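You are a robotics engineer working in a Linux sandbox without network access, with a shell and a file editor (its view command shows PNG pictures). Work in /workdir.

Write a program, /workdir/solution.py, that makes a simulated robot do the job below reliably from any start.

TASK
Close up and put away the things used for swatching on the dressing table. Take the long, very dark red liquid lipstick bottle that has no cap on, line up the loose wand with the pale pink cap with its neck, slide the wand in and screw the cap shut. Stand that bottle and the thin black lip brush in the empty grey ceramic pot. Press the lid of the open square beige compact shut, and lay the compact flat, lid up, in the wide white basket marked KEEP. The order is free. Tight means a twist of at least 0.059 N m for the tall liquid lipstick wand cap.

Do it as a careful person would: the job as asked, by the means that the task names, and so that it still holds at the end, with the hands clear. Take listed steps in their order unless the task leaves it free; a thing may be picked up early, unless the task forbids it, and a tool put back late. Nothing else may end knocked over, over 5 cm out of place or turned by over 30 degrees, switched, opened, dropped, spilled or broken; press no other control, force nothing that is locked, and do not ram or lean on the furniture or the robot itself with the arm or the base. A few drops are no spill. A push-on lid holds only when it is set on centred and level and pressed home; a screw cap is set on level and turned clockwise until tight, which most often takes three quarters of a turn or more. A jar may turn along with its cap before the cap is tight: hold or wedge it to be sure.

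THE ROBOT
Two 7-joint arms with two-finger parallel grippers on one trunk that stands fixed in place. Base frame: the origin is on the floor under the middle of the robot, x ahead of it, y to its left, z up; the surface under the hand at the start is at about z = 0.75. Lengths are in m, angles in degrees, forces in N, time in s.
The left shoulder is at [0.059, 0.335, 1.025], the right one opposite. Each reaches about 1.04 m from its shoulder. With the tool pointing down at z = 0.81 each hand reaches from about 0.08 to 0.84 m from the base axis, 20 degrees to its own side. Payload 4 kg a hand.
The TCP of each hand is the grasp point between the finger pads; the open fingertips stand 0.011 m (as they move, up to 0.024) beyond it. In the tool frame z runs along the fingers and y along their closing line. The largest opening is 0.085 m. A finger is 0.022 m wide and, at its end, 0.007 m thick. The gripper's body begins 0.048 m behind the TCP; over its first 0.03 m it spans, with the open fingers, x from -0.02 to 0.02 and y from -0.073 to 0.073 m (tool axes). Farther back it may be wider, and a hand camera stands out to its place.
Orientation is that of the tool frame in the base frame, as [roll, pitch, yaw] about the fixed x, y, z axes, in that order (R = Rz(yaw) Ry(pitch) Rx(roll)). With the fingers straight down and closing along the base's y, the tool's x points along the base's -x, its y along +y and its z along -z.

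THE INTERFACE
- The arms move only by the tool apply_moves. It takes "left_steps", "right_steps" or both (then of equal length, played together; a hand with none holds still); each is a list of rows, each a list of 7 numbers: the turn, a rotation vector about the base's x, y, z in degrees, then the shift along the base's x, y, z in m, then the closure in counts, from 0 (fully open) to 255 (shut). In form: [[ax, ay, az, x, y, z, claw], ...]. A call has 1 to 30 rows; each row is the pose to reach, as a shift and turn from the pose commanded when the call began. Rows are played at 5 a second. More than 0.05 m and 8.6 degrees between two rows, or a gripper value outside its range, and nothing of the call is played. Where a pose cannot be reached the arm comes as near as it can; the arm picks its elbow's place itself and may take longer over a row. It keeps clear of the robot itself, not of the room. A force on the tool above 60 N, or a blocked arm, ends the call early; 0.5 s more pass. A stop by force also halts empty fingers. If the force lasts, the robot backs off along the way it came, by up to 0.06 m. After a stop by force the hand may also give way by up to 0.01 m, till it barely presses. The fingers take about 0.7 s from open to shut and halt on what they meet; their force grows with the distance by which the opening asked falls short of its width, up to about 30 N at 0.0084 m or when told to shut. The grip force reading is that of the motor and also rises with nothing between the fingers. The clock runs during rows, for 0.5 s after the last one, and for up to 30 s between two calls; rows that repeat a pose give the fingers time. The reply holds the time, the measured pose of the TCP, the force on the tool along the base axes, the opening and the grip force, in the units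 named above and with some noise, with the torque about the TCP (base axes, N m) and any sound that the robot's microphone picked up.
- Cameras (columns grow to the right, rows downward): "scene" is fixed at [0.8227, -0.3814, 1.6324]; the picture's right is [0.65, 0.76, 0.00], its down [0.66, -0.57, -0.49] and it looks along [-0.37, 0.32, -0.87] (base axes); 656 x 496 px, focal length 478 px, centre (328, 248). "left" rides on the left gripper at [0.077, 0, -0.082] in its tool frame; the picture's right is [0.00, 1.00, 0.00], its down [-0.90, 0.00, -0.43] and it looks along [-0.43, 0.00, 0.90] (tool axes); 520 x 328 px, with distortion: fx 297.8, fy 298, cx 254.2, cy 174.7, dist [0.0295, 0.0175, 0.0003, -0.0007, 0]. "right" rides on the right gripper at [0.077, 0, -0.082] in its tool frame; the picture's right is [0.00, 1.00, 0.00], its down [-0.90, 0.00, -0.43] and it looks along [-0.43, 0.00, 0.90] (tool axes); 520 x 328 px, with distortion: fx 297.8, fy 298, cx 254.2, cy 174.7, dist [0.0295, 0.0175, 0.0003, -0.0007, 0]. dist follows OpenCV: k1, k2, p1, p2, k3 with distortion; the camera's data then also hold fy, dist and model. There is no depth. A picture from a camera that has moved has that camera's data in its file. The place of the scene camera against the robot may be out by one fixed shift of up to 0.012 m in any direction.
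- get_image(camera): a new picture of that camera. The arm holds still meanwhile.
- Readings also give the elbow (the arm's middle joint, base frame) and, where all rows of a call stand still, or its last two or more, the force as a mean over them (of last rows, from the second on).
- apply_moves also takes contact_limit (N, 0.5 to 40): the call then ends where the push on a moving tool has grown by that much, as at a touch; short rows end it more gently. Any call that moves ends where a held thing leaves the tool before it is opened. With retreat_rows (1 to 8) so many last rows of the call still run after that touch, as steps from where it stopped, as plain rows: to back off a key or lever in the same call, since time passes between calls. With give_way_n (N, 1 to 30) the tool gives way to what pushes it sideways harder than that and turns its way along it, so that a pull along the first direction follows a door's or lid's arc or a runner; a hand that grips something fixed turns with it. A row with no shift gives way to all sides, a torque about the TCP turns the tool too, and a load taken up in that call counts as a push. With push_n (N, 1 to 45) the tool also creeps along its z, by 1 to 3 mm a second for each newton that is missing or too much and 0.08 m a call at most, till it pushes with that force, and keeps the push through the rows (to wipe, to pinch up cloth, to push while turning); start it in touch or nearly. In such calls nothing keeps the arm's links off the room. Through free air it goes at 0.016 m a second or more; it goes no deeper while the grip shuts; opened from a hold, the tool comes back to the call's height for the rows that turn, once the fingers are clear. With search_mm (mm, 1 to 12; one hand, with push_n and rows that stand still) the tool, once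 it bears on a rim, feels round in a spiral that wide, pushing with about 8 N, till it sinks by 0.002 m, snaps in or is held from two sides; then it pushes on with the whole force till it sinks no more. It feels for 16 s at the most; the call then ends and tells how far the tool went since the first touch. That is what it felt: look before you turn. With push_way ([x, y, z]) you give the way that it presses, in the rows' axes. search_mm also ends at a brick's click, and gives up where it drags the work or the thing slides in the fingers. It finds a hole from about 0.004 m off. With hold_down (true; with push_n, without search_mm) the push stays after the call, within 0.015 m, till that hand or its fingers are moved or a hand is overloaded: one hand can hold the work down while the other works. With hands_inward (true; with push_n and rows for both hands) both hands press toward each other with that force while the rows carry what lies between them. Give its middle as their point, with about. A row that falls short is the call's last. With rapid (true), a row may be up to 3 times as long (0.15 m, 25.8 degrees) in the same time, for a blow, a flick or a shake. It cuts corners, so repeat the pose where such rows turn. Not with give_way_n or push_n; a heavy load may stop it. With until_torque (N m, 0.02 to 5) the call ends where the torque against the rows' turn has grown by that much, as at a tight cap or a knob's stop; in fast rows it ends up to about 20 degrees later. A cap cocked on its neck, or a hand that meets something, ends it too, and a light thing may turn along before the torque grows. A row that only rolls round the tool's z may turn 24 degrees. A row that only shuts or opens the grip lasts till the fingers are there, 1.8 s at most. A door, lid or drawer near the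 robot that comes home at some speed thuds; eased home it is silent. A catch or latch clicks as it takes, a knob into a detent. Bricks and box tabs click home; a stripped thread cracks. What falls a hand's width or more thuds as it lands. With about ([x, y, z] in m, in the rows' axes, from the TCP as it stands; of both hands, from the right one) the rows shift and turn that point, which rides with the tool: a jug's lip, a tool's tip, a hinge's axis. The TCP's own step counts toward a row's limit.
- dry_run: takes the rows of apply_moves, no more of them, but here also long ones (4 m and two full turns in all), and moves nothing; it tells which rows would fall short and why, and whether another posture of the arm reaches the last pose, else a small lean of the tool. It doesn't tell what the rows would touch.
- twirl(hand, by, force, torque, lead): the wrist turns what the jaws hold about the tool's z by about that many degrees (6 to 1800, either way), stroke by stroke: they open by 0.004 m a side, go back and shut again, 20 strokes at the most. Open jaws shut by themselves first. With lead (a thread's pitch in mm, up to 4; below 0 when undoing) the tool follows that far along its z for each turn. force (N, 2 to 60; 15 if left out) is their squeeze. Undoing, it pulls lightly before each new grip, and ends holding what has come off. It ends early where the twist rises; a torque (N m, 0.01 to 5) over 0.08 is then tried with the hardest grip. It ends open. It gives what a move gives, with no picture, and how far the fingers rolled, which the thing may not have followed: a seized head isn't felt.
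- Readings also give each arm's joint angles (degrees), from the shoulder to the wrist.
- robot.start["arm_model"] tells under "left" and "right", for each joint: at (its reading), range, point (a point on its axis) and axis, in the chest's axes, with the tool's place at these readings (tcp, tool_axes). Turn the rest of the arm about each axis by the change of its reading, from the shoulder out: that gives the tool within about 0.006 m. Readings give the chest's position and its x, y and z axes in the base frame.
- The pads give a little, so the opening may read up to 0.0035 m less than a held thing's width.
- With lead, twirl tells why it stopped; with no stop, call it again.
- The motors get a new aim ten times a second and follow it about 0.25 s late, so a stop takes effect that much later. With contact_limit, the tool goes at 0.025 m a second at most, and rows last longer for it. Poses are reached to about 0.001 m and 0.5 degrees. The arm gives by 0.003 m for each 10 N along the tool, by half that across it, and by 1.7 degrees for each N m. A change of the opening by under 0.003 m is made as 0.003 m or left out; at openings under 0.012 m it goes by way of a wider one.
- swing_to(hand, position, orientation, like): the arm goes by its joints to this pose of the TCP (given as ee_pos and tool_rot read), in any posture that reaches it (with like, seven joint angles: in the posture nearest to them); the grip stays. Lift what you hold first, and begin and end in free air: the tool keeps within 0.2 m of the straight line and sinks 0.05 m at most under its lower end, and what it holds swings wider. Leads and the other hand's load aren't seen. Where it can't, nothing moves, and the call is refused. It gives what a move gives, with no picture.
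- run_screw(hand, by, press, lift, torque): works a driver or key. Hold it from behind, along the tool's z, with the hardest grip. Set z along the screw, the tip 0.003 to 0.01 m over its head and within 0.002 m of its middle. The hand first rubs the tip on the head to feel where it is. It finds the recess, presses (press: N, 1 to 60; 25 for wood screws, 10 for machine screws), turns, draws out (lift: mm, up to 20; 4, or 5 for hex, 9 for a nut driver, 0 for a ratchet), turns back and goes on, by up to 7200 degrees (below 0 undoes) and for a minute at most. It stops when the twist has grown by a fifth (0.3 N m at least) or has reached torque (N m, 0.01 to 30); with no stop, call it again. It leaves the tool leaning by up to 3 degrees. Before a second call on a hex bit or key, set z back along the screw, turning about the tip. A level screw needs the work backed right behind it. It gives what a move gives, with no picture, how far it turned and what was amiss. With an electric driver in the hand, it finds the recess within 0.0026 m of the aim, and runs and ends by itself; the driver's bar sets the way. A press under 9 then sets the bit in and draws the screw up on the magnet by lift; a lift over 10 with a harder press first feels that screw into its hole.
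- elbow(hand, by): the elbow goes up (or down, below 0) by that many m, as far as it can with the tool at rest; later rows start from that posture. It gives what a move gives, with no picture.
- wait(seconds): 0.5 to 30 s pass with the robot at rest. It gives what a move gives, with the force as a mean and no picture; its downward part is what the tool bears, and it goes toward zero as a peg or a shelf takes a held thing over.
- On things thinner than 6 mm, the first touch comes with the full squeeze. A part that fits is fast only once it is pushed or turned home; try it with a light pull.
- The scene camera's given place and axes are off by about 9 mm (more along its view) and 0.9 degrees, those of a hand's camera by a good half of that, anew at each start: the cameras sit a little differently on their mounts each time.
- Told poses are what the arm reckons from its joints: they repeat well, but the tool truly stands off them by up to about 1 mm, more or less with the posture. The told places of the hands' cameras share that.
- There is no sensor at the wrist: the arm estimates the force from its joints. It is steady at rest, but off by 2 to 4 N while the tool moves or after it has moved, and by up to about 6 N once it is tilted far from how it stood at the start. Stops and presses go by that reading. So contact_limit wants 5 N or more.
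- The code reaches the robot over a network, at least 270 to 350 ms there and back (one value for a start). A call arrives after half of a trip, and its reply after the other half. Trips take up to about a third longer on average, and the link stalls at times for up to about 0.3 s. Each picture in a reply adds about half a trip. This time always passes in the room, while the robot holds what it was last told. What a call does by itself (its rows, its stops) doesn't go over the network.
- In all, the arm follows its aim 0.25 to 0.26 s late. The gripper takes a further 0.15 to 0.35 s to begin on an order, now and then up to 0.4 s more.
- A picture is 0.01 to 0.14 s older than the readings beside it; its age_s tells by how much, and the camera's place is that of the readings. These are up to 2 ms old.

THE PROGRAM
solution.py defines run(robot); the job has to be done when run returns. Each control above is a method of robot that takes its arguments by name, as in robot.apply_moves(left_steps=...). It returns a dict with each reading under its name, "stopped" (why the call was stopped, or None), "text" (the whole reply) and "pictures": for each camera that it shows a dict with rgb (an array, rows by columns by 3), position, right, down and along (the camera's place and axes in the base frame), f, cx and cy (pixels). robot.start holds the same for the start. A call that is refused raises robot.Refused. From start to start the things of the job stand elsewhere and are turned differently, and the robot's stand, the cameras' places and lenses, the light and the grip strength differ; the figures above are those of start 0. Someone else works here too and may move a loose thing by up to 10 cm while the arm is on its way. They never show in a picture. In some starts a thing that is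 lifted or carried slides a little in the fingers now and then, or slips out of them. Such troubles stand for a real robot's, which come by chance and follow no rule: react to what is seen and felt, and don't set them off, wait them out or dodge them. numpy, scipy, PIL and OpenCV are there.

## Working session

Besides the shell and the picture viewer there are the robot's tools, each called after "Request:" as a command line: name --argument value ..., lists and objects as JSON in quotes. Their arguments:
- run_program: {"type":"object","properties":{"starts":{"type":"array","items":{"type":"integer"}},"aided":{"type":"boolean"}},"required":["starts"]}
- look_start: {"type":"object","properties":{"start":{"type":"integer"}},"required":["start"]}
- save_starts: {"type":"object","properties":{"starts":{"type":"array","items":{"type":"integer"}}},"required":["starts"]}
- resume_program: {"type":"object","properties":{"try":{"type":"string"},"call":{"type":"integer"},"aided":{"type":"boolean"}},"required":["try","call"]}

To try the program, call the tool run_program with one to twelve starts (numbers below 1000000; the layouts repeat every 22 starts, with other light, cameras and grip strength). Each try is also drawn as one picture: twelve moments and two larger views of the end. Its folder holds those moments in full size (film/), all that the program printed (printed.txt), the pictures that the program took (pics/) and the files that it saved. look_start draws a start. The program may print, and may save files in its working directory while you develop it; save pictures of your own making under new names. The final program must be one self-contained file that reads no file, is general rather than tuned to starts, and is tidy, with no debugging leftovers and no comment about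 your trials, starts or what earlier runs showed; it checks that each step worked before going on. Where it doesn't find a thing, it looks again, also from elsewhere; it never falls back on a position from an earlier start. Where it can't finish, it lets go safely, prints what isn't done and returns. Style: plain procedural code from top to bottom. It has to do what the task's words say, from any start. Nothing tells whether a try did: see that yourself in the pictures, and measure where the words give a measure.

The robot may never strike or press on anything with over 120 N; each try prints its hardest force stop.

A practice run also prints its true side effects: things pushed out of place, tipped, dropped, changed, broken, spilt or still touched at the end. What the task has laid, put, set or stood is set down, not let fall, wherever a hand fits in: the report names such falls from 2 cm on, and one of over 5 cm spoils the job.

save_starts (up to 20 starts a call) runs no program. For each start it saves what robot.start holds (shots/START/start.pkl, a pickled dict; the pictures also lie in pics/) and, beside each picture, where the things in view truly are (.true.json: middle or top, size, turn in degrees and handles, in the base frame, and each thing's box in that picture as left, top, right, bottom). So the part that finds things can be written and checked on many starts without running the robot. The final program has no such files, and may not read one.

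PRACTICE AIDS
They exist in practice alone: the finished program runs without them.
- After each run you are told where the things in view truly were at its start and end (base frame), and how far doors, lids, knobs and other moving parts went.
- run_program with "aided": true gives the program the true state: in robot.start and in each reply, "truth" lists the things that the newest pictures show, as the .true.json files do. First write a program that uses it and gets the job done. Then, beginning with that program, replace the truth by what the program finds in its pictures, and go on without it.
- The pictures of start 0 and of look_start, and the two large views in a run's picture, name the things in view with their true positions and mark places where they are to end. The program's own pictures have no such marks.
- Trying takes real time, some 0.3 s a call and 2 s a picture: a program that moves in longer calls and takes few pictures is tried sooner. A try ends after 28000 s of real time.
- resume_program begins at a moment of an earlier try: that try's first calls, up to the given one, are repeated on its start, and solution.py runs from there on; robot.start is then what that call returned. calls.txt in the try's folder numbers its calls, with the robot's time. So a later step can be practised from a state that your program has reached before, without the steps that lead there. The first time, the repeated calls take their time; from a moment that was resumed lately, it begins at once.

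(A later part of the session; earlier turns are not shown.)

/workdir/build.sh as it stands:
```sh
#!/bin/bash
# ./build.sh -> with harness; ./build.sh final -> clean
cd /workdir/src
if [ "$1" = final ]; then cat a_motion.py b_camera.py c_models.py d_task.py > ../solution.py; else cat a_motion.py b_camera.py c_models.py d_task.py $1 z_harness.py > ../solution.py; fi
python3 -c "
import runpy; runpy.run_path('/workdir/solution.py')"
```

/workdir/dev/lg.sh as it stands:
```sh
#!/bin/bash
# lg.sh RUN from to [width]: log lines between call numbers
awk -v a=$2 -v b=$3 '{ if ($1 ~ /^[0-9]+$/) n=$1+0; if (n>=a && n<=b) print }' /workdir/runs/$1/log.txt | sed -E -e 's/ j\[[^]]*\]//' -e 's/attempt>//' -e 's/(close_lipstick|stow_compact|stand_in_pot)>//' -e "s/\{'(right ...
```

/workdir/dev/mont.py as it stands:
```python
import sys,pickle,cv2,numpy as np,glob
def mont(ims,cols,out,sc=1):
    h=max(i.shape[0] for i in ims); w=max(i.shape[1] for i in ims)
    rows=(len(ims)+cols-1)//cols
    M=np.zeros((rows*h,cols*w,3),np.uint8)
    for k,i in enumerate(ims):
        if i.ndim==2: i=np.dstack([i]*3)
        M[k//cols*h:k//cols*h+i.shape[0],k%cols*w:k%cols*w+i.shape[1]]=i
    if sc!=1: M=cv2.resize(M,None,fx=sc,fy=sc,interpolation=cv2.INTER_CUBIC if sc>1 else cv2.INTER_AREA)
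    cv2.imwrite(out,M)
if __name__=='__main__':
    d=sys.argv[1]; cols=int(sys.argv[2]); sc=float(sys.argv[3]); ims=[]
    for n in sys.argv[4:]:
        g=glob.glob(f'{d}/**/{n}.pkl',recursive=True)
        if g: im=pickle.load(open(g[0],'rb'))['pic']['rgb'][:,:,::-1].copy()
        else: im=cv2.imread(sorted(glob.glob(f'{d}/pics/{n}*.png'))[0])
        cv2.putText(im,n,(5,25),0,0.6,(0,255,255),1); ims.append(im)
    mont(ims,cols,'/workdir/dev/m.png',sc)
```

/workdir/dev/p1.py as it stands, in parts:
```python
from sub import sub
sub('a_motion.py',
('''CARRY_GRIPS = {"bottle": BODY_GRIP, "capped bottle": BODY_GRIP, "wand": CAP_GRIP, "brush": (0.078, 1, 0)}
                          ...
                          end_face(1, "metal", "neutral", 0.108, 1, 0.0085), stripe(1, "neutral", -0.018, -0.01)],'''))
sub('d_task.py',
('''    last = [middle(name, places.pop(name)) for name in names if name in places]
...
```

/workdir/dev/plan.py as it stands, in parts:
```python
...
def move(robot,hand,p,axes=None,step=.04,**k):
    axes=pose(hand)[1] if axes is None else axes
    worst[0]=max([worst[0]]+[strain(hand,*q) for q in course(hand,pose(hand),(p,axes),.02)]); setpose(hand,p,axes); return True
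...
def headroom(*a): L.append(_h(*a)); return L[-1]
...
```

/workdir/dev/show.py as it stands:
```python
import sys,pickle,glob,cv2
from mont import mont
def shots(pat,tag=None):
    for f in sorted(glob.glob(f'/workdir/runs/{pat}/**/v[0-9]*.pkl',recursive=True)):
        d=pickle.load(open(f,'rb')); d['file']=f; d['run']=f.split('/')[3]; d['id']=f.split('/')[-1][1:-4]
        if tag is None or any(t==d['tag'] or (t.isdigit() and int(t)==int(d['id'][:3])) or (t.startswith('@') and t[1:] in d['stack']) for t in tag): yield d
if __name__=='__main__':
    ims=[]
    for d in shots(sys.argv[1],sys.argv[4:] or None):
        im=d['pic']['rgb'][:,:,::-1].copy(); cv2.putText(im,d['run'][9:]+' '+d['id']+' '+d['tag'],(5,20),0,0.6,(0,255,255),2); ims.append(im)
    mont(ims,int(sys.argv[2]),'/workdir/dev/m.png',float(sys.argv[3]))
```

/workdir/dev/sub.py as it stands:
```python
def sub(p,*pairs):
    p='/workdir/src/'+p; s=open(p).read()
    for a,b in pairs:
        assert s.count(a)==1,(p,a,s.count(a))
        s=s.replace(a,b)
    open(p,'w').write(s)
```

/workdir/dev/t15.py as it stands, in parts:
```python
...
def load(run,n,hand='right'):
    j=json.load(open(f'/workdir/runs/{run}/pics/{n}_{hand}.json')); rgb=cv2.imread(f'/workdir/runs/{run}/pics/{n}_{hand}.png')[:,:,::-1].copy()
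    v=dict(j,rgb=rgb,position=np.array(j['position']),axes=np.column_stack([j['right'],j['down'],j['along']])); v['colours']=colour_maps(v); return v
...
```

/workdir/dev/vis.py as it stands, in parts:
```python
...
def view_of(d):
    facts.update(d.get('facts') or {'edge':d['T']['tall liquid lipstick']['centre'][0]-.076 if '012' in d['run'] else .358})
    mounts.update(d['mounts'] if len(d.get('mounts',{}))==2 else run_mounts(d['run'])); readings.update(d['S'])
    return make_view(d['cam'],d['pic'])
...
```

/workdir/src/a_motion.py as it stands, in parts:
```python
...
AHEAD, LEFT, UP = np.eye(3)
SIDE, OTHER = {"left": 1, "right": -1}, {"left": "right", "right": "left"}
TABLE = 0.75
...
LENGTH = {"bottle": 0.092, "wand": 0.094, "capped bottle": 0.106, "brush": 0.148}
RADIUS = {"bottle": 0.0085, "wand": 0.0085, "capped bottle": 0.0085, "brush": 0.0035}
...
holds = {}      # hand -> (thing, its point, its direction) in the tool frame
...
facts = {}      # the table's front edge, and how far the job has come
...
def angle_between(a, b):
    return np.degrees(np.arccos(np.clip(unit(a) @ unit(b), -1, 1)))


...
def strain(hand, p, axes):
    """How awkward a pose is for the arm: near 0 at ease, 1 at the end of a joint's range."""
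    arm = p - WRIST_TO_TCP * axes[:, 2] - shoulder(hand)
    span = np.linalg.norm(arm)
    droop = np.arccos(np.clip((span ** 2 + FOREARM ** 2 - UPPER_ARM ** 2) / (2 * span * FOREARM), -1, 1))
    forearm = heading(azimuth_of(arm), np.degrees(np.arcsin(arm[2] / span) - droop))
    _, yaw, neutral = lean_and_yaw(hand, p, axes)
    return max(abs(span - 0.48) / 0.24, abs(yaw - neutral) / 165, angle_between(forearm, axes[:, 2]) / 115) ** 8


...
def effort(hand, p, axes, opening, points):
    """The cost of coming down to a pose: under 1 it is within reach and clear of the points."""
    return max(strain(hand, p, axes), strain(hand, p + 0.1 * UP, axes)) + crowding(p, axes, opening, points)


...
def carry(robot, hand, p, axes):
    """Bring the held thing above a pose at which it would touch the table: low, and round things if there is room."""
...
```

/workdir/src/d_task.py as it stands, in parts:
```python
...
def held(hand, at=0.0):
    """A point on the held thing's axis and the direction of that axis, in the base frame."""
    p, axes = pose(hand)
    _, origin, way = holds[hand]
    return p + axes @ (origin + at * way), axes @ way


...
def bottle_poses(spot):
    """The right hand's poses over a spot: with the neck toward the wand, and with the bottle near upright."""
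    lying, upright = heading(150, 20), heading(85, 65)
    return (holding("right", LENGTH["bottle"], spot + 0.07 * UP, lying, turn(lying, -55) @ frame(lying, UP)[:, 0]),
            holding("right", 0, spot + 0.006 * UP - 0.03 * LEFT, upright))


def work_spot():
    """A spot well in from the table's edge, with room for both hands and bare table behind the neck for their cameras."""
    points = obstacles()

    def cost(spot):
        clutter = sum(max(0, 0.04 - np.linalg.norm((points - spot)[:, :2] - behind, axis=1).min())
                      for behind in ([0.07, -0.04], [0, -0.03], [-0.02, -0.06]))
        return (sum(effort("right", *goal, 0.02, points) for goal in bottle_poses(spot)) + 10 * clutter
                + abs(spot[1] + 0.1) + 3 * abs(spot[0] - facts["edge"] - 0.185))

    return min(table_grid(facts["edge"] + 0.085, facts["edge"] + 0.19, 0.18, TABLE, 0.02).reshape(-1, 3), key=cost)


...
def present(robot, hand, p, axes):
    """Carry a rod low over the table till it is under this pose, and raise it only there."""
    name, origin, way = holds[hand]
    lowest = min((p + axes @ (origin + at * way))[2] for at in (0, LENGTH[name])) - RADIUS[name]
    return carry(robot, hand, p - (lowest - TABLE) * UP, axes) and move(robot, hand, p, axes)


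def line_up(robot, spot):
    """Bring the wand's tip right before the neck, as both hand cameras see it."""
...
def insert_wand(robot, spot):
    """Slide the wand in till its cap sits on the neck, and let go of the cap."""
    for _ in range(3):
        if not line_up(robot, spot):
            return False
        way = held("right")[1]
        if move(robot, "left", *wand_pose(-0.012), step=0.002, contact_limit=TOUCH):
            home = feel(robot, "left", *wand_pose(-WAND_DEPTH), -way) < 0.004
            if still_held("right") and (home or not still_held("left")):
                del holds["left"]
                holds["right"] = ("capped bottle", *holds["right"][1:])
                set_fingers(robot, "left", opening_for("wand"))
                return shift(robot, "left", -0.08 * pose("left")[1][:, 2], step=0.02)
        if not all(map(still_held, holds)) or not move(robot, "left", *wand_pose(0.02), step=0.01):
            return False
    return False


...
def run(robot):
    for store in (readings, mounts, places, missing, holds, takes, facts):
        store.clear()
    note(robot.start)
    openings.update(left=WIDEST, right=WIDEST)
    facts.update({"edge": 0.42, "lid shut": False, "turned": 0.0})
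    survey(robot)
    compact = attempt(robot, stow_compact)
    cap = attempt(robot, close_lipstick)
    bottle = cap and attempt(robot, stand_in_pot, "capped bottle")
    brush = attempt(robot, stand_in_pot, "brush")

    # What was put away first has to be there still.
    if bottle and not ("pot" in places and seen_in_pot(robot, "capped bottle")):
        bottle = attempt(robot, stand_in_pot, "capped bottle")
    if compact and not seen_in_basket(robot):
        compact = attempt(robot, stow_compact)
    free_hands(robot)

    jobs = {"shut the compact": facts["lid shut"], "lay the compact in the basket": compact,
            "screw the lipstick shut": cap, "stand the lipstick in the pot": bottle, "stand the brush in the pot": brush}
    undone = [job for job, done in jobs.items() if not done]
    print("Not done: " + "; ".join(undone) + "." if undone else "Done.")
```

```bash
cd /workdir; ./build.sh; for s in 160 149 143; do echo == $s; dev/lg.sh 024_start$s 0 999 180 | grep -E "upright|-> False|left the tool" | grep -v "look_down"; done; grep "bot(" runs/024_start143/log.txt | tail -1 | grep -o "bot(.*"
```

```text
== 160
 = shut_compact (.) -> False 
 = stow_compact (.) -> False 
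 = best_of (.,(upright compact)) -> (1.0000,([.484,-.1152,.75],[.9286,-.371,.0]),upright compact) 
 81 t178 r take_upright>travel p[.4678,-.1088,.8834] F[-1.9,1.6,1.3] w.0852/.0 
 82 t179 r take_upright>travel p[.4699,-.1086,.8799] F[-2.5,1.5,1.0] w.0852/.1 
 83 t180 r take_upright>travel p[.4694,-.1106,.8591] F[-2.7,1.2,.9] w.0852/.1 
 84 t184 r take_upright p[.4706,-.1092,.8002] F[-1.6,2.2,1.5] w.0852/.0 
 85 t186 r take_upright>set_fingers p[.4714,-.1088,.8007] F[-.9,1.7,.6] w.0679/40.5 cmp((.482,-.113,.784),-111.0,90)
 86 t187 r take_upright p[.471,-.1093,.8201] F[-2.0,2.1,-.9] w.0679/40.9 cmp((.482,-.113,.803),-111.0,90)
 = stow_compact (.) -> False 
 = line_up (.,[.589,-.12,.75]) -> False 
 = insert_wand (.,[.589,-.12,.75]) -> False 
 = close_lipstick (.) -> False 
 = twist_cap (.,120,.0750) -> False 
 = twist_cap (.,120,.0750) -> False 
 = twist_cap (.,120,.0750) -> False 
 = twist_cap (.,120,.0750) -> False 
 = stand_in_pot (.,capped bottle) -> False 
 = lay_ready (.,capped bottle,right,(.0980,-1,40)) -> False 
 = stand_in_pot (.,capped bottle) -> False 
 = best_of (.,(upright capped bottle)) -> (.9557,([.6448,-.323,.75],[.9958,.0911,.0]),upright capped bottle) 
 = best_of (.,(upright capped bottle)) -> (1.0000,([.643,-.3232,.75],[.9999,.0137,.0]),upright capped bottle) 
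389 t841 r take_upright>travel p[.6289,-.311,.9153] F[-.5,2.7,1.2] w.0319/.1 
390 t844 r take_upright p[.6288,-.3122,.856] F[-2.4,1.0,1.3] w.0319/.1 
391 t846 r take_upright>set_fingers p[.6281,-.3114,.8562] F[-1.9,1.8,2.0] w.0168/40.9 
392 t847 r take_upright p[.6287,-.312,.8762] F[-1.9,3.7,1.4] w.0168/40.8 bot((.643,-.323,.816),33.0,0) wand((.643,-.323,.829),-19.0,0)
== 149
 = shut_compact (.) -> False 
 = stow_compact (.) -> False 
 = best_of (.,(upright compact)) -> (1.0000,([.3798,-.0032,.75],[-.0112,-.9999,.0]),upright compact) 
 87 t193 r take_upright>make_room>park>travel p[.4195,-.3792,.9994] F[1.2,.0,-.6] w.0853/.1 
 88 t198 l take_upright>travel p[.3803,.0117,.8796] F[-.4,.9,1.0] w.0853/.0 
 89 t199 l take_upright>travel p[.3797,.0115,.8594] F[.4,-.5,2.1] w.0853/.1 
 90 t202 l take_upright p[.3796,.0116,.7998] F[-1.5,.3,1.5] w.0853/.0 
 91 t204 l take_upright>set_fingers p[.3799,.0115,.8001] F[-2.1,.3,.5] w.0685/37.1 cmp((.379,-.005,.784),.0,90)
 92 t206 l take_upright p[.3801,.0124,.8198] F[-1.6,-.9,-1.4] w.0685/37.5 cmp((.379,-.004,.804),.0,90)
 = twist_cap (.,120,.0750) -> False 
 = twist_cap (.,120,.0750) -> False 
 = twist_cap (.,120,.0750) -> False 
 = twist_cap (.,120,.0750) -> False 
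 = stand_in_pot (.,capped bottle) -> False 
 = lay_ready (.,capped bottle,right,(.0980,-1,40)) -> False 
 = stand_in_pot (.,capped bottle) -> False 
 = best_of (.,(upright capped bottle)) -> (.9336,([.5575,-.2465,.75],[.9998,-.0212,.0]),upright capped bottle) 
 = best_of (.,(upright capped bottle)) -> (1.0000,([.558,-.2465,.75],[.995,.0998,.0]),upright capped bottle) 
284 t640 r take_upright>travel p[.5421,-.2359,.9166] F[.3,-.8,-1.6] w.0323/.0 
285 t641 r take_upright>travel p[.5423,-.2351,.9168] F[.1,-.4,-1.6] w.0323/.0 
286 t644 r take_upright p[.5426,-.2367,.8555] F[-.1,-.4,-.6] w.0323/.0 
287 t646 r take_upright>set_fingers p[.5428,-.2362,.8557] F[-.1,-1.2,-1.5] w.0168/38.1 
288 t647 r take_upright p[.5425,-.236,.8756] F[.3,-.6,-2.3] w.0168/37.7 bot((.557,-.245,.816),73.0,0) wand((.557,-.245,.829),-53.0,0)
== 143
 = shut_compact (.) -> False 
 = stow_compact (.) -> False 
 = best_of (.,(upright compact)) -> (.9949,([.337,.02,.75],[-.9981,.0622,.0]),upright compact) 
 85 t191 l take_upright>make_room>park>travel p[.4195,.3782,.9996] F[-1.2,1.6,-.6] w.0851/.1 
 86 t197 r take_upright>travel p[.3461,-.0755,.909] F[.1,.6,-2.7] w.0851/.0 
 87 t199 r take_upright>travel p[.3227,.0214,.8802] F[1.0,1.1,-1.9] w.0851/.0 
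 88 t200 r take_upright>travel p[.3216,.0205,.8589] F[-.1,1.9,-2.4] w.0851/.0 
 89 t204 r take_upright p[.3218,.0212,.7996] F[-.6,1.4,-.7] w.0851/.0 
 90 t206 r take_upright>set_fingers p[.322,.0213,.7995] F[.4,1.6,-.4] w.068/23.8 
 91 t207 r take_upright p[.3219,.021,.82] F[.9,2.1,-4.2] w.068/23.9 cmp((.341,.02,.804),87.0,90)
 = twist_cap (.,120,.0750) -> False 
 = twist_cap (.,120,.0750) -> False 
 = twist_cap (.,120,.0750) -> False 
 = twist_cap (.,120,.0750) -> False 
 = stand_in_pot (.,capped bottle) -> False 
 = lay_ready (.,capped bottle,right,(.0980,-1,40)) -> False 
 = stand_in_pot (.,capped bottle) -> False 
 = best_of (.,(upright capped bottle)) -> (.9600,([.4795,-.304,.75],[.9961,-.0886,.0]),upright capped bottle) 
 = best_of (.,(upright capped bottle)) -> (1.0000,([.479,-.3035,.75],[1.0,.0087,.0]),upright capped bottle) 
283 t650 r take_upright>make_room>park>travel p[.4198,-.3803,1.0006] F[.2,.7,-2.7] w.0851/.0 
284 t656 l take_upright>travel p[.4482,-.0842,.9419] F[-.6,1.6,1.7] w.0316/.0 
285 t659 l take_upright>travel p[.462,-.2963,.9155] F[-.7,2.2,-.7] w.0316/.1 
286 t663 l take_upright p[.4613,-.2972,.856] F[-2.5,2.4,.4] w.0316/.1 
287 t664 l take_upright>set_fingers p[.4612,-.2972,.8559] F[-2.4,2.3,.4] w.0168/23.9 
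288 t666 l take_upright p[.4617,-.2972,.8757] F[-3.2,2.0,-1.6] w.0168/23.9 bot((.478,-.303,.816),41.0,0) wand((.478,-.303,.829),-64.0,0)
bot((0.576,-0.307,0.8),15.0,19) wand((0.579,-0.31,0.813),-94.0,19) brush((0.573,-0.32,0.819),52.0,30)
```

```bash
cd /workdir; dev/lg.sh 024_start160 92 250 190 | grep -E "=|left the tool|turn_over" | grep -v "feel\|still_there\|fit_near" | head -50
```

```text
 = lay (.,right,([.564,-.2,.75],[-.5,-.866,.0])) -> True 
 = best_of (.,(open compact,compact)) -> (1.0000,([.5655,-.1985,.75],[.5119,.8591,.0]),compact) 
 = best_of (.,(compact,open compact)) -> (1.0000,([.5665,-.1977,.75],[.5151,.8571,.0]),compact) 
 = shut_compact (.) -> True 
 = best_of (.,(basket)) -> (.9826,([.6616,.0207,.75],[-.1176,-.9931,.0]),basket) 
 = compact_plan () -> (right,0,([.5665,-.1975,.75],[.5151,.8571,.0]),([.6371,-.0167,.752],[.9931,-.1176,.0])) 
 = take (.,right,compact,(0,1,0)) -> True 
122 t265 l stow_compact>turn_over>travel p[.5339,.0642,.9102] F[3.5,2.4,1.7] w.0852/.0 
123 t267 r stow_compact>turn_over>travel>rise p[.5655,-.199,.8803] F[-.4,1.4,-.1] w.0679/40.6 cmp((.566,-.198,.874),149.0,180)
124 t272 r stow_compact>turn_over>travel p[.5344,-.0173,.9093] F[-2.6,4.8,-1.8] w.0679/40.0 cmp((.535,-.011,.912),180.0,91) lid.7
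125 t275 l stow_compact>turn_over p[.5343,.0033,.91] F[2.6,2.4,1.0] w.0852/.1 cmp((.535,-.011,.911),180.0,91)
126 t277 l stow_compact>turn_over>set_fingers p[.5346,.0036,.911] F[2.1,2.1,4.2] w.0679/41.0 
127 t279 r stow_compact>turn_over>set_fingers p[.5341,-.0175,.9092] F[-2.2,5.2,-.8] w.0847/.1 cmp((.535,-.011,.909),180.0,91)
128 t280 r stow_compact>turn_over p[.5336,-.0774,.9093] F[-2.8,4.9,1.2] w.0847/.1 
 = stow_compact (.) -> False 
 = free_place (compact,.) -> ([.564,.3,.75],[1.0,.0,.0]) 
 = lay (.,left,([.564,.3,.75],[1.0,.0,.0])) -> True 
 = best_of (.,(compact,open compact)) -> (1.0000,([.5658,.3,.75],[.0112,-.9999,.0]),compact) 
 = best_of (.,(basket)) -> (.9842,([.6631,.018,.75],[.1129,.9936,.0]),basket) 
 = compact_plan () -> (left,0,([.5658,.3003,.75],[.0112,-.9999,.0]),([.6477,.06,.752],[.9936,-.1129,.0])) 
 = take (.,left,compact,(0,1,0)) -> True 
 = lay (.,left,([.6477,.06,.752],[.9936,-.1129,.0])) -> True 
 = stow_compact (.) -> True 
 = best_of (.,(capped bottle,bottle)) -> (.9918,([.5325,.0493,.7585],[-1.0,-.0075,.0]),bottle) 
 = best_of (.,(wand)) -> (.9800,([.4893,.189,.7585],[1.0,.0,.0]),wand) 
 = lay_ready (.,wand,left,(.0100,1,40),.1800) -> True 
 = best_of (.,(bottle)) -> (.9994,([.5325,.0489,.7585],[-1.0,-.0037,.0]),bottle) 
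 = lay_ready (.,bottle,right,(.0450,1,0)) -> True 
 = take (.,right,bottle,(.0450,1,0)) -> True 
 = work_spot () -> [.589,-.12,.75] 
 = take (.,left,wand,(.0100,1,40)) -> True 
 = fit_hold (left,(.,.),held wand) -> (.7369,.0035) ([-.0161,.0002,.0111],[.7815,.0019,.6239]) err[-.7,.3,1.4]
 = fit_hold (right,(.,.),held bottle) -> (.8015,.0019) ([-.0441,-.0002,.0159],[.9998,.0169,-.011]) err[-.4,-.5,1.0]
 = fit_hold (left,(.,.),held wand) -> (.6450,.0038) ([-.0196,-.0002,.0097],[.7953,.0019,.6062]) err[-4.6,1.9,3.5]
 = fit_hold (right,(.,.),held bottle) -> (.8789,.0004) ([-.0437,-.0003,.0154],[.9998,.0187,-.0072]) err[-.8,-.7,1.3]
 = fit_hold (left,(.,.),held wand) -> (.6325,.0098) ([-.0111,.0003,.0144],[.7744,-.0019,.6327]) err[3.6,-2.9,-.8]
 = fit_hold (right,(.,.),held bottle) -> (.8853,.0002) ([-.0438,-.0007,.015],[.9997,.0225,-.0035]) err[-.9,-1.0,1.0]
 = fit_hold (left,(.,.),held wand) -> (.7071,.0064) ([-.0159,.0005,.0102],[.7732,.0019,.6341]) err[-.9,.1,2.7]
 = fit_hold (right,(.,.),held bottle) -> (.8581,.0004) ([-.0438,-.0011,.0144],[.9995,.03,.0059]) err[-.9,-1.0,1.0]
 = fit_hold (left,(.,.),held wand) -> (.6835,.0046) ([-.0188,-.0005,.0069],[.7648,-.0019,.6442]) err[-5.2,2.3,4.4]
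 = fit_hold (right,(.,.),held bottle) -> (.8818,.0002) ([-.0439,-.0013,.0142],[.9994,.0319,.0096]) err[-.9,-1.2,1.0]
 = fit_hold (left,(.,.),held wand) -> (.5506,.0118) ([-.01,.0005,.0147],[.7732,-.0019,.6341]) err[4.6,-3.1,-.2]
 = fit_hold (right,(.,.),held bottle) -> (.8495,.0003) ([-.0442,-.0019,.0138],[.9991,.0394,.0134]) err[-.9,-1.5,.8]
 = fit_hold (left,(.,.),held wand) -> (.7644,.0062) ([-.015,.0005,.0111],[.7708,.0019,.637]) err[-.9,-.3,1.9]
 = fit_hold (right,(.,.),held bottle) -> (.7777,.0007) ([-.0438,-.002,.015],[.9991,.0431,-.0054]) err[-1.5,-1.4,.5]
 = line_up (.,[.589,-.12,.75]) -> False 
 = insert_wand (.,[.589,-.12,.75]) -> False 
 = close_lipstick (.) -> False 
 = free_place (wand,.) -> ([.4983,-.1265,.7585],[.866,-.5,.0]) 
 = lay (.,left,([.4983,-.1265,.7585],[.866,-.5,.0])) -> True 
```

```bash
cd /workdir; grep "PIC.*line_up" runs/024_start160/log.txt | cut -c1-12 | tr '\n' ' '; grep "held wand" runs/024_start160/log.txt | tail -n +8 | cut -c1-150; cat dev/t9.py dev/t7.py
```

```text
199 PIC left 200 PIC righ 202 PIC left 203 PIC righ 205 PIC left 206 PIC righ 208 PIC left 209 PIC righ 211 PIC left 212 PIC righ 214 PIC left 215 PIC righ 218 PIC left 219 PIC righ 289 PIC left 290 PIC righ 292 PIC left 293 PIC righ     = fit_hold (left,(.,.),held wand) -> (0.8427,0.0030) ([-0.0142,0.0003,0.0114],[0.7744,-0.0056,0.6327]) err[-0.3,0.8,1.8]
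    = fit_hold (left,(.,.),held wand) -> (0.8511,0.0006) ([-0.0147,0.0004,0.011],[0.7744,-0.0075,0.6327]) err[-1.4,1.2,2.2]
# show colour maps: t9.py x0,x1,y0,y1,scale run:call ... -- maps
from vis import *
i=sys.argv.index('--'); ims=[]; x0,x1,y0,y1,sc=map(int,sys.argv[1].split(','))
for a in sys.argv[2:i]:
    r,*c=a.split(':')
    for d in shots(r.replace('/','_start'),c):
        v=view_of(d); row=[v['rgb'][:,:,::-1]]+[cv2.cvtColor((np.nan_to_num(v['colours'][k],nan=.5)*255).astype(np.uint8),cv2.COLOR_GRAY2BGR) for k in sys.argv[i+1:]]
        ims.append((np.vstack if y1-y0<200 else np.hstack)([x[y0:y1,x0:x1] for x in row]))
cv2.imwrite('m.png',cv2.resize(np.hstack(ims),None,fx=sc,fy=sc,interpolation=cv2.INTER_NEAREST))
# replay fit_hold: t7.py RUNGLOB [stackword] [draw]
from vis import *
from multiprocessing import Pool
KEY={"wand":"tall liquid lipstick wand cap","brush":"lip brush"}
def groups(pat,word):
    D=[d for d in shots(pat) if ('line_up' in d['stack'] or 'screw_cap' in d['stack'] or d['stack'].endswith('stand_in_pot>look>photograph') or 'check_hold' in d['stack']) and word in d['stack']]
    i=0
    while i<len(D):
        n=2 if D[i]['cam']=='left' else 1
        yield D[i:i+n]; i+=n
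def job(g):
    holds.clear(); holds.update(g[-1]['holds']); V=[view_of(d) for d in g]; out=f"{g[0]['run'][4:]} {g[0]['id']}"; ims=[big(v,2) for v in V]; errs={}
    for h in sorted(holds):
        n=holds[h][0]; m=('held ' if len(V)==2 else 'foot of ')+n
        sc,mv=fit_hold(h,V,m); T=g[-1]['T'].get(KEY.get(n,'tall liquid lipstick'))
        e=(held(h,LENGTH[n if n!='capped bottle' else 'bottle']/2)[0]-T['centre'])*1000 if T else np.zeros(3); errs[h]=e
        each=[match(v,m,*(x[None] for x in held(h)),.002)[0] for v in V]
        out+=f" | {n[:6]} {sc:.2f}{np.round(each,2)} mv{mv*1000:.1f} e{e.round(1)}"
        o,w=held(h)
        for v,im in zip(V,ims):
            sd=unit(np.cross(v['position']-o,w))
            for part in MODELS[m]: draw(im,v,o+part[3][:,:3]@np.array([w,sd,np.cross(w,sd)]),(0,255,0),2,1)
    if len(holds)==2:
        (m,w),(t,ww)=held('right',.092),held('left',.094); out+=f" lat{np.linalg.norm(np.cross(t-m,w))*1000:.1f} gap{(t-m)@w*1000:.1f} ang{angle_between(w,-ww):.1f}"
    return out,ims
if __name__=='__main__':
    R=Pool(2).map(job,list(groups(sys.argv[1],sys.argv[2] if len(sys.argv)>2 else '')))
    for o,_ in R: print(o.replace('0.','.').replace('[ ','[').replace('  ',' ') if 0 else o)
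    if len(sys.argv)>3: mont([im[:500,300:760] for o,ims in R for im in ims if sys.argv[3]=='all' or any(k in o[:16] for k in sys.argv[3:])],4,'m.png',.9)
```

```bash
cd /workdir/dev; python3 t9.py 200,320,20,190,3 024/160:202:203:205:206 -- stem
```

```text
(no output)
```

View /workdir/dev/m.png

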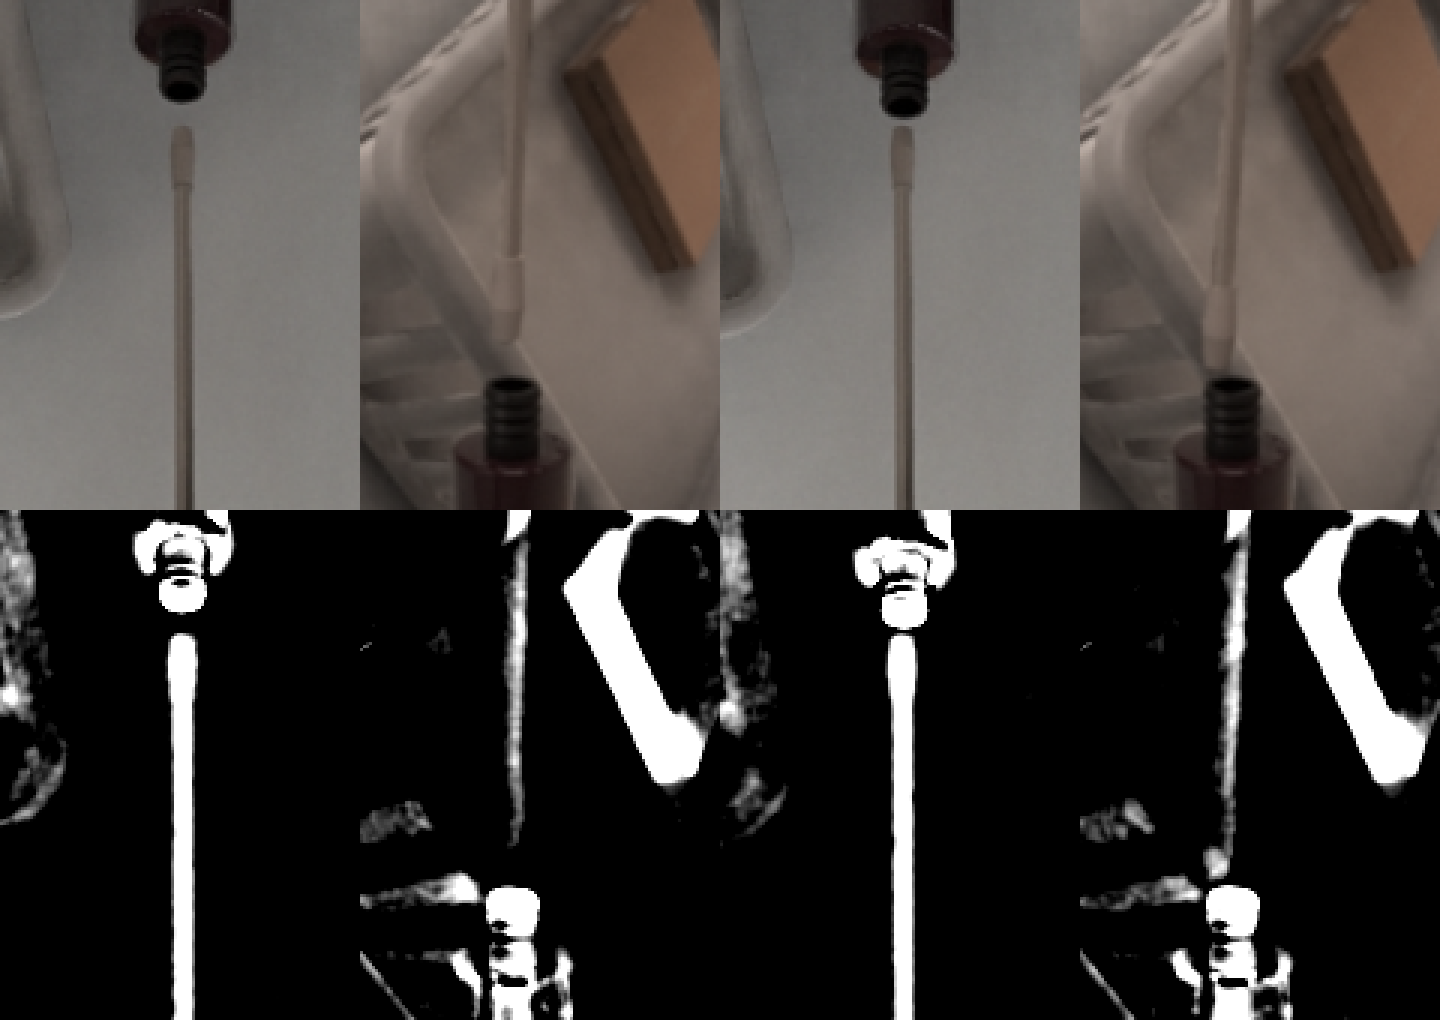

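```bash
cd /workdir/dev; cat > t18.py <<'E'
from vis import *
for d in shots('024_start160',['202','203','292','293']):
    v=view_of(d); holds.update(d['holds']); m=held('right',.092)[0]; r=m-v['position']; print(d['id'],m.round(3),'cam-neck',(-r).round(3),'table hit',(r*(TABLE-m[2])/r[2]).round(3))
E
python3 t18.py; cd ..; for r in runs/02[024]*; do echo -n "${r:5:3}/${r:14} "; grep -h "work_spot\|held wand" $r/log.txt | sed -E 's/.*work_spot \(\) -> \[(.*),0.75\]/[\1]/; s/.*-> \(0(\...).*/\1/' | tr '\n' ' '; echo; done; cat dev/plan.py | head -50
```

```text
202l [ 0.589 -0.12   0.823] cam-neck [-0.006  0.08   0.133] table hit [ 0.003 -0.044 -0.073]
203r [ 0.589 -0.12   0.823] cam-neck [-0.056 -0.064  0.07 ] table hit [ 0.058  0.066 -0.073]
292l [ 0.589 -0.119  0.822] cam-neck [-0.01   0.081  0.133] table hit [ 0.006 -0.044 -0.072]
293r [ 0.589 -0.119  0.822] cam-neck [-0.056 -0.065  0.071] table hit [ 0.057  0.065 -0.072]
020/111 [0.484,-0.08]  .83 .88 
020/113 [0.535,-0.18]  .87 .95 
020/114 [0.589,-0.1]  .90 .96 
020/116 [0.586,-0.12]  .90 .94 
020/118 [0.487,-0.08]  .80 .91 
020/119 [0.487,-0.14]  .86 .90 
020/121 [0.487,-0.08]  [0.487,-0.08]  .89 .96 
020/122 [0.487,-0.1]  .89 .90 
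020/127 [0.498,-0.1]  .89 .98 
020/130 [0.475,-0.02]  .90 .97 
022/140 [0.487,-0.08]  [0.487,-0.08]  [0.487,-0.08]  .89 .97 
022/141 [0.484,-0.14]  [0.484,-0.14]  .92 .98 
022/142 [0.535,-0.1]  [0.535,-0.1]  [0.535,-0.08]  .81 .82 
022/143 [0.487,-0.08]  [0.487,-0.08]  .85 .94 
022/144 [0.487,-0.1]  [0.487,-0.1]  [0.487,-0.1]  .86 .58 .86 
022/145 [0.475,-0.1]  [0.475,-0.1]  [0.475,-0.1]  .87 .92 
022/147 [0.538,-0.1]  
022/148 [0.487,-0.1]  
022/149 [0.498,-0.1]  [0.498,-0.1]  .63 .71 .89 .56 .71 .65 .74 [0.498,-0.1]  [0.498,-0.1]  .71 .93 .61 .68 .72 .72 .88 [0.498,-0.1]  .75 .87 .56 .64 .71 .74 .87 [0.498,-0.1]  .49 .57 .48 .96 .56 .53 .70 [0.498,-0.1]  .61 .60 .91 .44 .57 .93 .51 
022/151 [0.538,-0.1]  [0.538,-0.1]  [0.538,-0.1]  .87 .95 
024/143 [0.487,-0.08]  .87 .94 
024/149 [0.498,-0.1]  .87 .98 
024/160 [0.589,-0.12]  .73 .64 .63 .70 .68 .55 .76 [0.589,-0.12]  .84 .85 
# kinematic mock: runs the lipstick and pot plans for every layout, prints spots and lifts
import json,glob,numpy as np,sys,time
src=''.join(open(f'/workdir/src/{f}.py').read() for f in('a_motion','b_camera','c_models','d_task')); exec(src)
def setpose(h,p,a): readings[h+'_ee_pos']=p; readings[h+'_tool_rot']=Rotation.from_matrix(a).as_euler('xyz',degrees=True)
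worst=[0]
def move(robot,hand,p,axes=None,step=.04,**k):
    axes=pose(hand)[1] if axes is None else axes
    worst[0]=max([worst[0]]+[strain(hand,*q) for q in course(hand,pose(hand),(p,axes),.02)]); setpose(hand,p,axes); return True
_h=headroom; L=[]
def headroom(*a): L.append(_h(*a)); return L[-1]
def grab(h,n,g):
    p,a=grip_pose(n,places[n],g); setpose(h,p,a); pt,w=places.pop(n); holds[h]=(n,(pt-p)@a*[1,0,1],unit(w@a*[1,0,1]))
def rep(tag):
    s=f'{tag} L{min(L)*1000:.0f}b{np.argmin(L)} s{worst[0]:.2f}'; L.clear(); worst[0]=0; return s
def stage(h,n,g,ly=-1):
    st=held(h); f=lambda pl,pts:(effort(h,*holding(h,0,*pl),opening_for(n),pts)+grip_effort(h,n,pl,g,pts)+20*max(0,ly-middle(n,pl)[1])+carry_effort(n,st,pl))
    pl=free_place(n,f); carry(0,h,*holding(h,0,*pl)); del holds[h]; places[n]=pl; m=middle(n,pl)
    return rep(f'{n[:3]}({m[0]-facts["edge"]:.3f},{m[1]:.2f},{azimuth_of(pl[1]):.0f})')
for s in map(int,sys.argv[1:]) if sys.argv[1:] else range(22):
    T={}
    for f in glob.glob(f'/workdir/shots/{s}/pics/*.true.json')+glob.glob(f'/workdir/shots/{s+22}/pics/*.true.json'):
        d=json.load(open(f))
        for t in (d if isinstance(d,list) else d.get('things',d)):
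            if 'centre' in t: T[t['name']]=t
    try:
        b=np.array(T['tall liquid lipstick']['centre']); o=(b-[.434,.1,0])*[1,1,0]; places.clear(); holds.clear(); facts['edge']=.357+o[0]; readings['chest position']=[0,0,1.025]
        places['basket']=(np.array(T['keep basket']['centre'])*[1,1,0]+TABLE*UP,heading(T['keep basket']['yaw'])); places['pot']=(np.array(T['brush pot']['centre'])*[1,1,0]+TABLE*UP,AHEAD)
    except KeyError as e: print(s,e); continue
    places['bottle']=(o+[.39,.1,.7585],AHEAD); places['wand']=(o+[.44,.24,.7585],AHEAD); places['brush']=(o+[.477,-.23,.7535],-AHEAD)
    t=time.time(); out=[]
    grab('left','wand',CAP_GRIP); out.append(stage('left','wand',WAND_GRIP,.18))
    grab('right','bottle',BODY_GRIP); sp=work_spot(); present(0,'right',*bottle_poses(sp)[0]); out.append(rep(f'spot({sp[0]-facts["edge"]:.3f},{sp[1]:.2f})'))
    grab('left','wand',WAND_GRIP); present(0,'left',*wand_pose(.03)); out.append(rep('W')); del holds['left']; holds['right']=('capped bottle',*holds['right'][1:])
    move(0,'right',*bottle_poses(sp)[1]); move(0,'left',*cap_pose(0)); out.append(stage('right','capped bottle',POT_GRIPS['capped bottle']))
    n='capped bottle'; grab('right',n,POT_GRIPS[n]); carry_to_pot(0,n,pot_side(n)); out.append(rep('P')); del holds['right']
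    n='brush'; g=min(((.078,w,0) for w in(1,-1)),key=lambda g:grip_effort('right',n,places[n],g,obstacles(n))); grab('right',n,g); out.append(stage('right',n,POT_GRIPS[n]))
    grab('right',n,POT_GRIPS[n]); carry_to_pot(0,n,pot_side(n)); out.append(rep('P'))
    print(s,' | '.join(out).replace('0.','.'),f'{time.time()-t:.0f}s')
```

```bash
cd /workdir/dev; cat > p2.py <<'E'
from sub import sub
sub('d_task.py',
('''    """A spot well in from the table's edge, with room for both hands and bare table behind the neck for their cameras."""''',
'''    """A spot well in from the edge with room for both hands; bare table behind the neck counts more after a miss."""'''),
('([0.07, -0.04], [0, -0.03], [-0.02, -0.06])','([0.058, 0.066], [0.04, 0.095], [0, -0.044])'),
('''bottle_poses(spot)) + 10 * clutter
                + abs(spot[1] + 0.1)''','''bottle_poses(spot))
                + (3 + 10 * facts["misses"]) * clutter + abs(spot[1] + 0.1)'''),
('''        if not line_up(robot, spot):
''','''        if not line_up(robot, spot):
            facts["misses"] += 1
'''),
('"lid shut": False, "turned": 0.0','"lid shut": False, "misses": 0, "turned": 0.0'),
)
sub('a_motion.py',
('''    return max(abs(span - 0.48) / 0.24, abs(yaw - neutral) / 165, angle_between(forearm, axes[:, 2]) / 115) ** 8''',
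'''    return max(abs(span - 0.48) / 0.24, abs(yaw - neutral) / 165, angle_between(forearm, axes[:, 2]) / 115,
               -SIDE[hand] * p[1] / 0.3) ** 8'''),
("near 0 at ease, 1 at the end of a joint's range.","near 0 at ease, 1 at the end of a joint's range or far across the other arm."))
E
python3 p2.py; sed -i 's/CAP_GRIP/(.012,1,0)/' plan.py; python3 plan.py | cut -d'|' -f1-3
```

```text
Traceback (most recent call last):
  File "/workdir/dev/plan.py", line 32, in <module>
    grab('right','bottle',BODY_GRIP); sp=work_spot(); present(0,'right',*bottle_poses(sp)[0]); out.append(rep(f'spot({sp[0]-facts["edge"]:.3f},{sp[1]:.2f})'))
                                         ~~~~~~~~~^^
  File "<string>", line 1095, in work_spot
  File "<string>", line 1093, in cost
KeyError: 'misses'
```

```bash
cd /workdir/dev; sed -i "s/sp=work_spot(); present/facts['misses']=1; s2=work_spot(); out.append(f'miss({s2[0]-facts[\"edge\"]:.3f},{s2[1]:.2f})'); facts['misses']=0; sp=work_spot(); present/" plan.py; python3 plan.py | cut -d'|' -f1-5
```

```text
0 wan(.160,.25,-60) L15b0 s.00 | miss(.185,-.16) | spot(.185,-.14) L15b0 s.04 | W L15b0 s.01 | cap(.160,-.15,150) L15b0 s.02 
1 wan(.160,.30,-60) L15b0 s.00 | miss(.185,-.12) | spot(.185,-.12) L21b5 s.03 | W L69b5 s.08 | cap(.160,-.15,150) L15b0 s.02 
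2 wan(.160,.25,30) L15b0 s.00 | miss(.185,-.16) | spot(.185,-.14) L15b0 s.04 | W L15b0 s.00 | cap(.160,-.15,150) L15b0 s.06 
3 wan(.135,.20,30) L15b0 s.00 | miss(.105,-.10) | spot(.125,-.10) L15b0 s.02 | W L15b0 s.01 | cap(.135,-.10,150) L15b0 s.02 
4 wan(.160,.30,30) L15b0 s.00 | miss(.185,-.18) | spot(.185,-.04) L33b1 s.07 | W L15b3 s.06 | cap(.160,-.10,150) L15b1 s.02 
5 wan(.135,.20,30) L15b0 s.00 | miss(.185,-.12) | spot(.185,-.12) L21b3 s.03 | W L87b5 s.01 | cap(.135,-.15,150) L15b1 s.04 
6 wan(.135,.20,30) L15b0 s.00 | miss(.185,-.12) | spot(.185,-.12) L39b2 s.03 | W L75b5 s.01 | cap(.160,-.20,150) L15b1 s.04 
7 wan(.160,.25,30) L15b0 s.00 | miss(.165,-.14) | spot(.165,-.08) L99b0 s.02 | W L15b0 s.00 | cap(.160,-.05,150) L15b0 s.01 
8 wan(.160,.30,-60) L15b0 s.01 | miss(.185,-.16) | spot(.185,-.16) L15b0 s.04 | W L15b4 s.71 | cap(.160,-.10,150) L15b0 s.03 
9 wan(.135,.25,-90) L15b0 s.00 | miss(.165,-.14) | spot(.165,-.08) L99b0 s.02 | W L15b0 s.03 | cap(.160,-.05,150) L15b0 s.01 
10 wan(.160,.30,-60) L15b0 s.00 | miss(.185,-.12) | spot(.185,-.10) L15b3 s.03 | W L15b5 s.17 | cap(.160,-.10,150) L15b0 s.02 
11 wan(.160,.20,30) L15b0 s.00 | miss(.145,-.08) | spot(.165,-.08) L15b0 s.02 | W L15b0 s.03 | cap(.160,-.10,150) L15b0 s.01 
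12 wan(.160,.30,-60) L15b0 s.01 | miss(.185,-.12) | spot(.185,-.12) L15b2 s.15 | W L15b5 s1.10 | cap(.160,-.10,150) L15b0 s.02 
13 wan(.160,.20,30) L15b0 s.00 | miss(.105,-.06) | spot(.105,-.10) L15b0 s.02 | W L15b0 s.01 | cap(.160,-.15,150) L15b0 s.02 
14 wan(.160,.20,30) L15b0 s.00 | miss(.145,-.10) | spot(.165,-.10) L15b0 s.03 | W L15b0 s.01 | cap(.160,-.10,150) L15b0 s.02 
15 wan(.160,.25,-60) L15b0 s.00 | miss(.185,-.16) | spot(.185,-.14) L21b0 s.04 | W L15b0 s.01 | cap(.160,-.15,150) L15b0 s.02 
16 wan(.160,.20,30) L15b0 s.00 | miss(.145,-.10) | spot(.165,-.10) L15b0 s.02 | W L15b0 s.03 | cap(.160,-.10,150) L15b0 s.01 
17 wan(.160,.20,30) L15b0 s.00 | miss(.125,-.12) | spot(.125,-.10) L15b0 s.02 | W L15b4 s.02 | cap(.135,-.10,150) L15b0 s.02 
18 wan(.160,.30,30) L15b0 s.00 | miss(.185,-.12) | spot(.185,-.12) L15b0 s.06 | W L15b0 s.02 | cap(.160,-.10,150) L15b0 s.04 
19 'keep basket'
20 wan(.160,.30,-60) L15b0 s.00 | miss(.125,-.02) | spot(.145,-.12) L111b0 s.03 | W L15b0 s.03 | cap(.135,-.10,150) L15b2 s.02 
21 wan(.160,.25,30) L15b0 s.00 | miss(.125,-.14) | spot(.185,-.10) L15b1 s.03 | W L15b5 s.04 | cap(.160,-.15,150) L15b0 s.03 
```

```bash
cd /workdir/dev; sed 's#/workdir/src/#/workdir/src_023/#' plan.py > plan_old.py; python3 plan_old.py 1 5 6 7 9 20 12 | cut -d'|' -f3-5; python3 - <<'E'
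import json,glob
for s in range(22):
    T={}
    for f in glob.glob(f'/workdir/shots/{s}/pics/*.true.json')+glob.glob(f'/workdir/shots/{s+22}/pics/*.true.json'):
        d=json.load(open(f))
        for t in (d if isinstance(d,list) else d.get('things',d)):
            if 'centre' in t: T[t['name']]=t
    try:
        e=T['tall liquid lipstick']['centre'][0]-.077; b=T['keep basket']; p=T['brush pot']
        print(s,f"edge {e:.3f} boty {T['tall liquid lipstick']['centre'][1]:.2f} basket {b['centre'][0]-e:.3f},{b['centre'][1]:.3f},{b['yaw']:.0f} pot {p['centre'][0]-e:.3f},{p['centre'][1]:.3f}")
    except KeyError: pass
E
```

```text
 spot(.185,-.10) L15b5 s.02 | W L75b0 s.08 | cap(.160,-.10,150) L15b0 s.02 
 spot(.185,-.12) L21b3 s.03 | W L87b5 s.01 | cap(.135,-.15,150) L15b1 s.04 
 spot(.185,-.12) L39b2 s.03 | W L75b5 s.01 | cap(.160,-.20,150) L15b1 s.04 
 spot(.185,-.14) L15b0 s.04 | W L15b0 s.00 | cap(.160,-.15,150) L15b0 s.06 
 spot(.185,-.14) L15b0 s.04 | W L15b0 s.01 | cap(.160,-.15,150) L15b0 s.02 
 spot(.125,-.02) L15b0 s.01 | W L15b0 s.07 | cap(.135,-.05,150) L15b0 s.01 
 spot(.185,-.10) L15b3 s.31 | W L15b5 s1.06 | cap(.160,-.10,150) L15b0 s.02 
0 edge 0.357 boty 0.10 basket 0.341,0.100,-90 pot 0.375,-0.295
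1 edge 0.307 boty 0.10 basket 0.281,0.097,-6 pot 0.375,-0.093
2 edge 0.407 boty 0.10 basket 0.341,0.100,-90 pot 0.363,-0.283
3 edge 0.357 boty 0.05 basket 0.301,0.045,85 pot 0.261,-0.145
4 edge 0.407 boty 0.15 basket 0.288,0.093,-98 pot 0.391,-0.109
5 edge 0.407 boty 0.05 basket 0.288,-0.024,-12 pot 0.381,-0.206
6 edge 0.407 boty 0.05 basket 0.256,0.018,83 pot 0.330,-0.309
7 edge 0.407 boty 0.10 basket 0.341,0.100,-90 pot 0.291,-0.107
8 edge 0.307 boty 0.15 basket 0.294,0.103,112 pot 0.393,-0.098
9 edge 0.307 boty 0.10 basket 0.341,0.100,-90 pot 0.291,-0.114
10 edge 0.357 boty 0.10 basket 0.286,0.119,-178 pot 0.332,-0.260
11 edge 0.307 boty 0.10 basket 0.333,0.050,-89 pot 0.263,-0.304
12 edge 0.307 boty 0.15 basket 0.293,0.115,8 pot 0.401,-0.121
13 edge 0.357 boty 0.05 basket 0.294,0.025,83 pot 0.264,-0.237
14 edge 0.357 boty 0.05 basket 0.341,0.050,-90 pot 0.345,-0.358
15 edge 0.357 boty 0.10 basket 0.341,0.100,-90 pot 0.332,-0.232
16 edge 0.307 boty 0.05 basket 0.341,0.050,-90 pot 0.317,-0.283
17 edge 0.357 boty 0.05 basket 0.297,0.015,-71 pot 0.290,-0.215
18 edge 0.407 boty 0.15 basket 0.331,0.139,82 pot 0.338,-0.066
20 edge 0.357 boty 0.15 basket 0.317,0.050,100 pot 0.254,-0.177
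21 edge 0.407 boty 0.10 basket 0.289,0.066,105 pot 0.379,-0.140
```

```bash
cd /workdir/dev; cat > p3.py <<'E'
from sub import sub
sub('d_task.py',
('''        return (sum(effort("right", *goal, 0.02, points) for goal in bottle_poses(spot))
''','''        low = lowered("right", *bottle_poses(spot)[0])
        return (sum(effort("right", *goal, 0.02, points) for goal in bottle_poses(spot)) + 3 * headroom("right", low, low)
'''),
('''    name, origin, way = holds[hand]
    lowest = min((p + axes @ (origin + at * way))[2] for at in (0, LENGTH[name])) - RADIUS[name]
    return carry(robot, hand, p - (lowest - TABLE) * UP, axes) and move(robot, hand, p, axes)
''','''    return carry(robot, hand, *lowered(hand, p, axes)) and move(robot, hand, p, axes)
'''),
('''def work_spot():''','''def lowered(hand, p, axes):
    """The pose under this one at which the held rod touches the table."""
    name, origin, way = holds[hand]
    lowest = min((p + axes @ (origin + at * way))[2] for at in (0, LENGTH[name])) - RADIUS[name]
    return p - (lowest - TABLE) * UP, axes


def work_spot():'''))
E
python3 p3.py; python3 plan.py 1 3 4 5 6 7 9 12 20 | cut -d'|' -f2-5,8
```

```text
 miss(.185,-.12) | spot(.185,-.12) L15b0 s.03 | W L69b5 s.08 | cap(.160,-.15,150) L15b0 s.02 | P L15b0 s.23 3s
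 miss(.105,-.10) | spot(.125,-.10) L15b2 s.02 | W L15b0 s.01 | cap(.135,-.10,150) L15b0 s.02 | P L15b0 s.07 2s
 miss(.185,-.18) | spot(.185,-.06) L15b0 s.07 | W L15b4 s.10 | cap(.160,-.10,150) L15b0 s.02 | P L15b0 s.04 2s
 miss(.185,-.12) | spot(.185,-.12) L15b2 s.03 | W L87b5 s.01 | cap(.135,-.15,150) L15b1 s.04 | P L15b0 s.07 3s
 miss(.185,-.12) | spot(.185,-.14) L15b2 s.04 | W L81b5 s.01 | cap(.160,-.20,150) L15b1 s.06 | P L15b0 s.06 2s
 miss(.165,-.14) | spot(.185,-.12) L15b0 s.03 | W L15b0 s.00 | cap(.160,-.15,150) L15b0 s.04 | P L15b0 s.07 2s
 miss(.165,-.14) | spot(.185,-.14) L15b0 s.04 | W L15b0 s.01 | cap(.160,-.15,150) L15b0 s.02 | P L15b0 s.23 2s
 miss(.185,-.12) | spot(.185,-.12) L15b0 s.15 | W L15b5 s1.10 | cap(.160,-.10,150) L15b0 s.02 | P L15b0 s.22 2s
 miss(.125,-.02) | spot(.125,-.10) L15b0 s.02 | W L15b0 s.05 | cap(.135,-.10,150) L15b0 s.02 | P L15b0 s.10 2s
```

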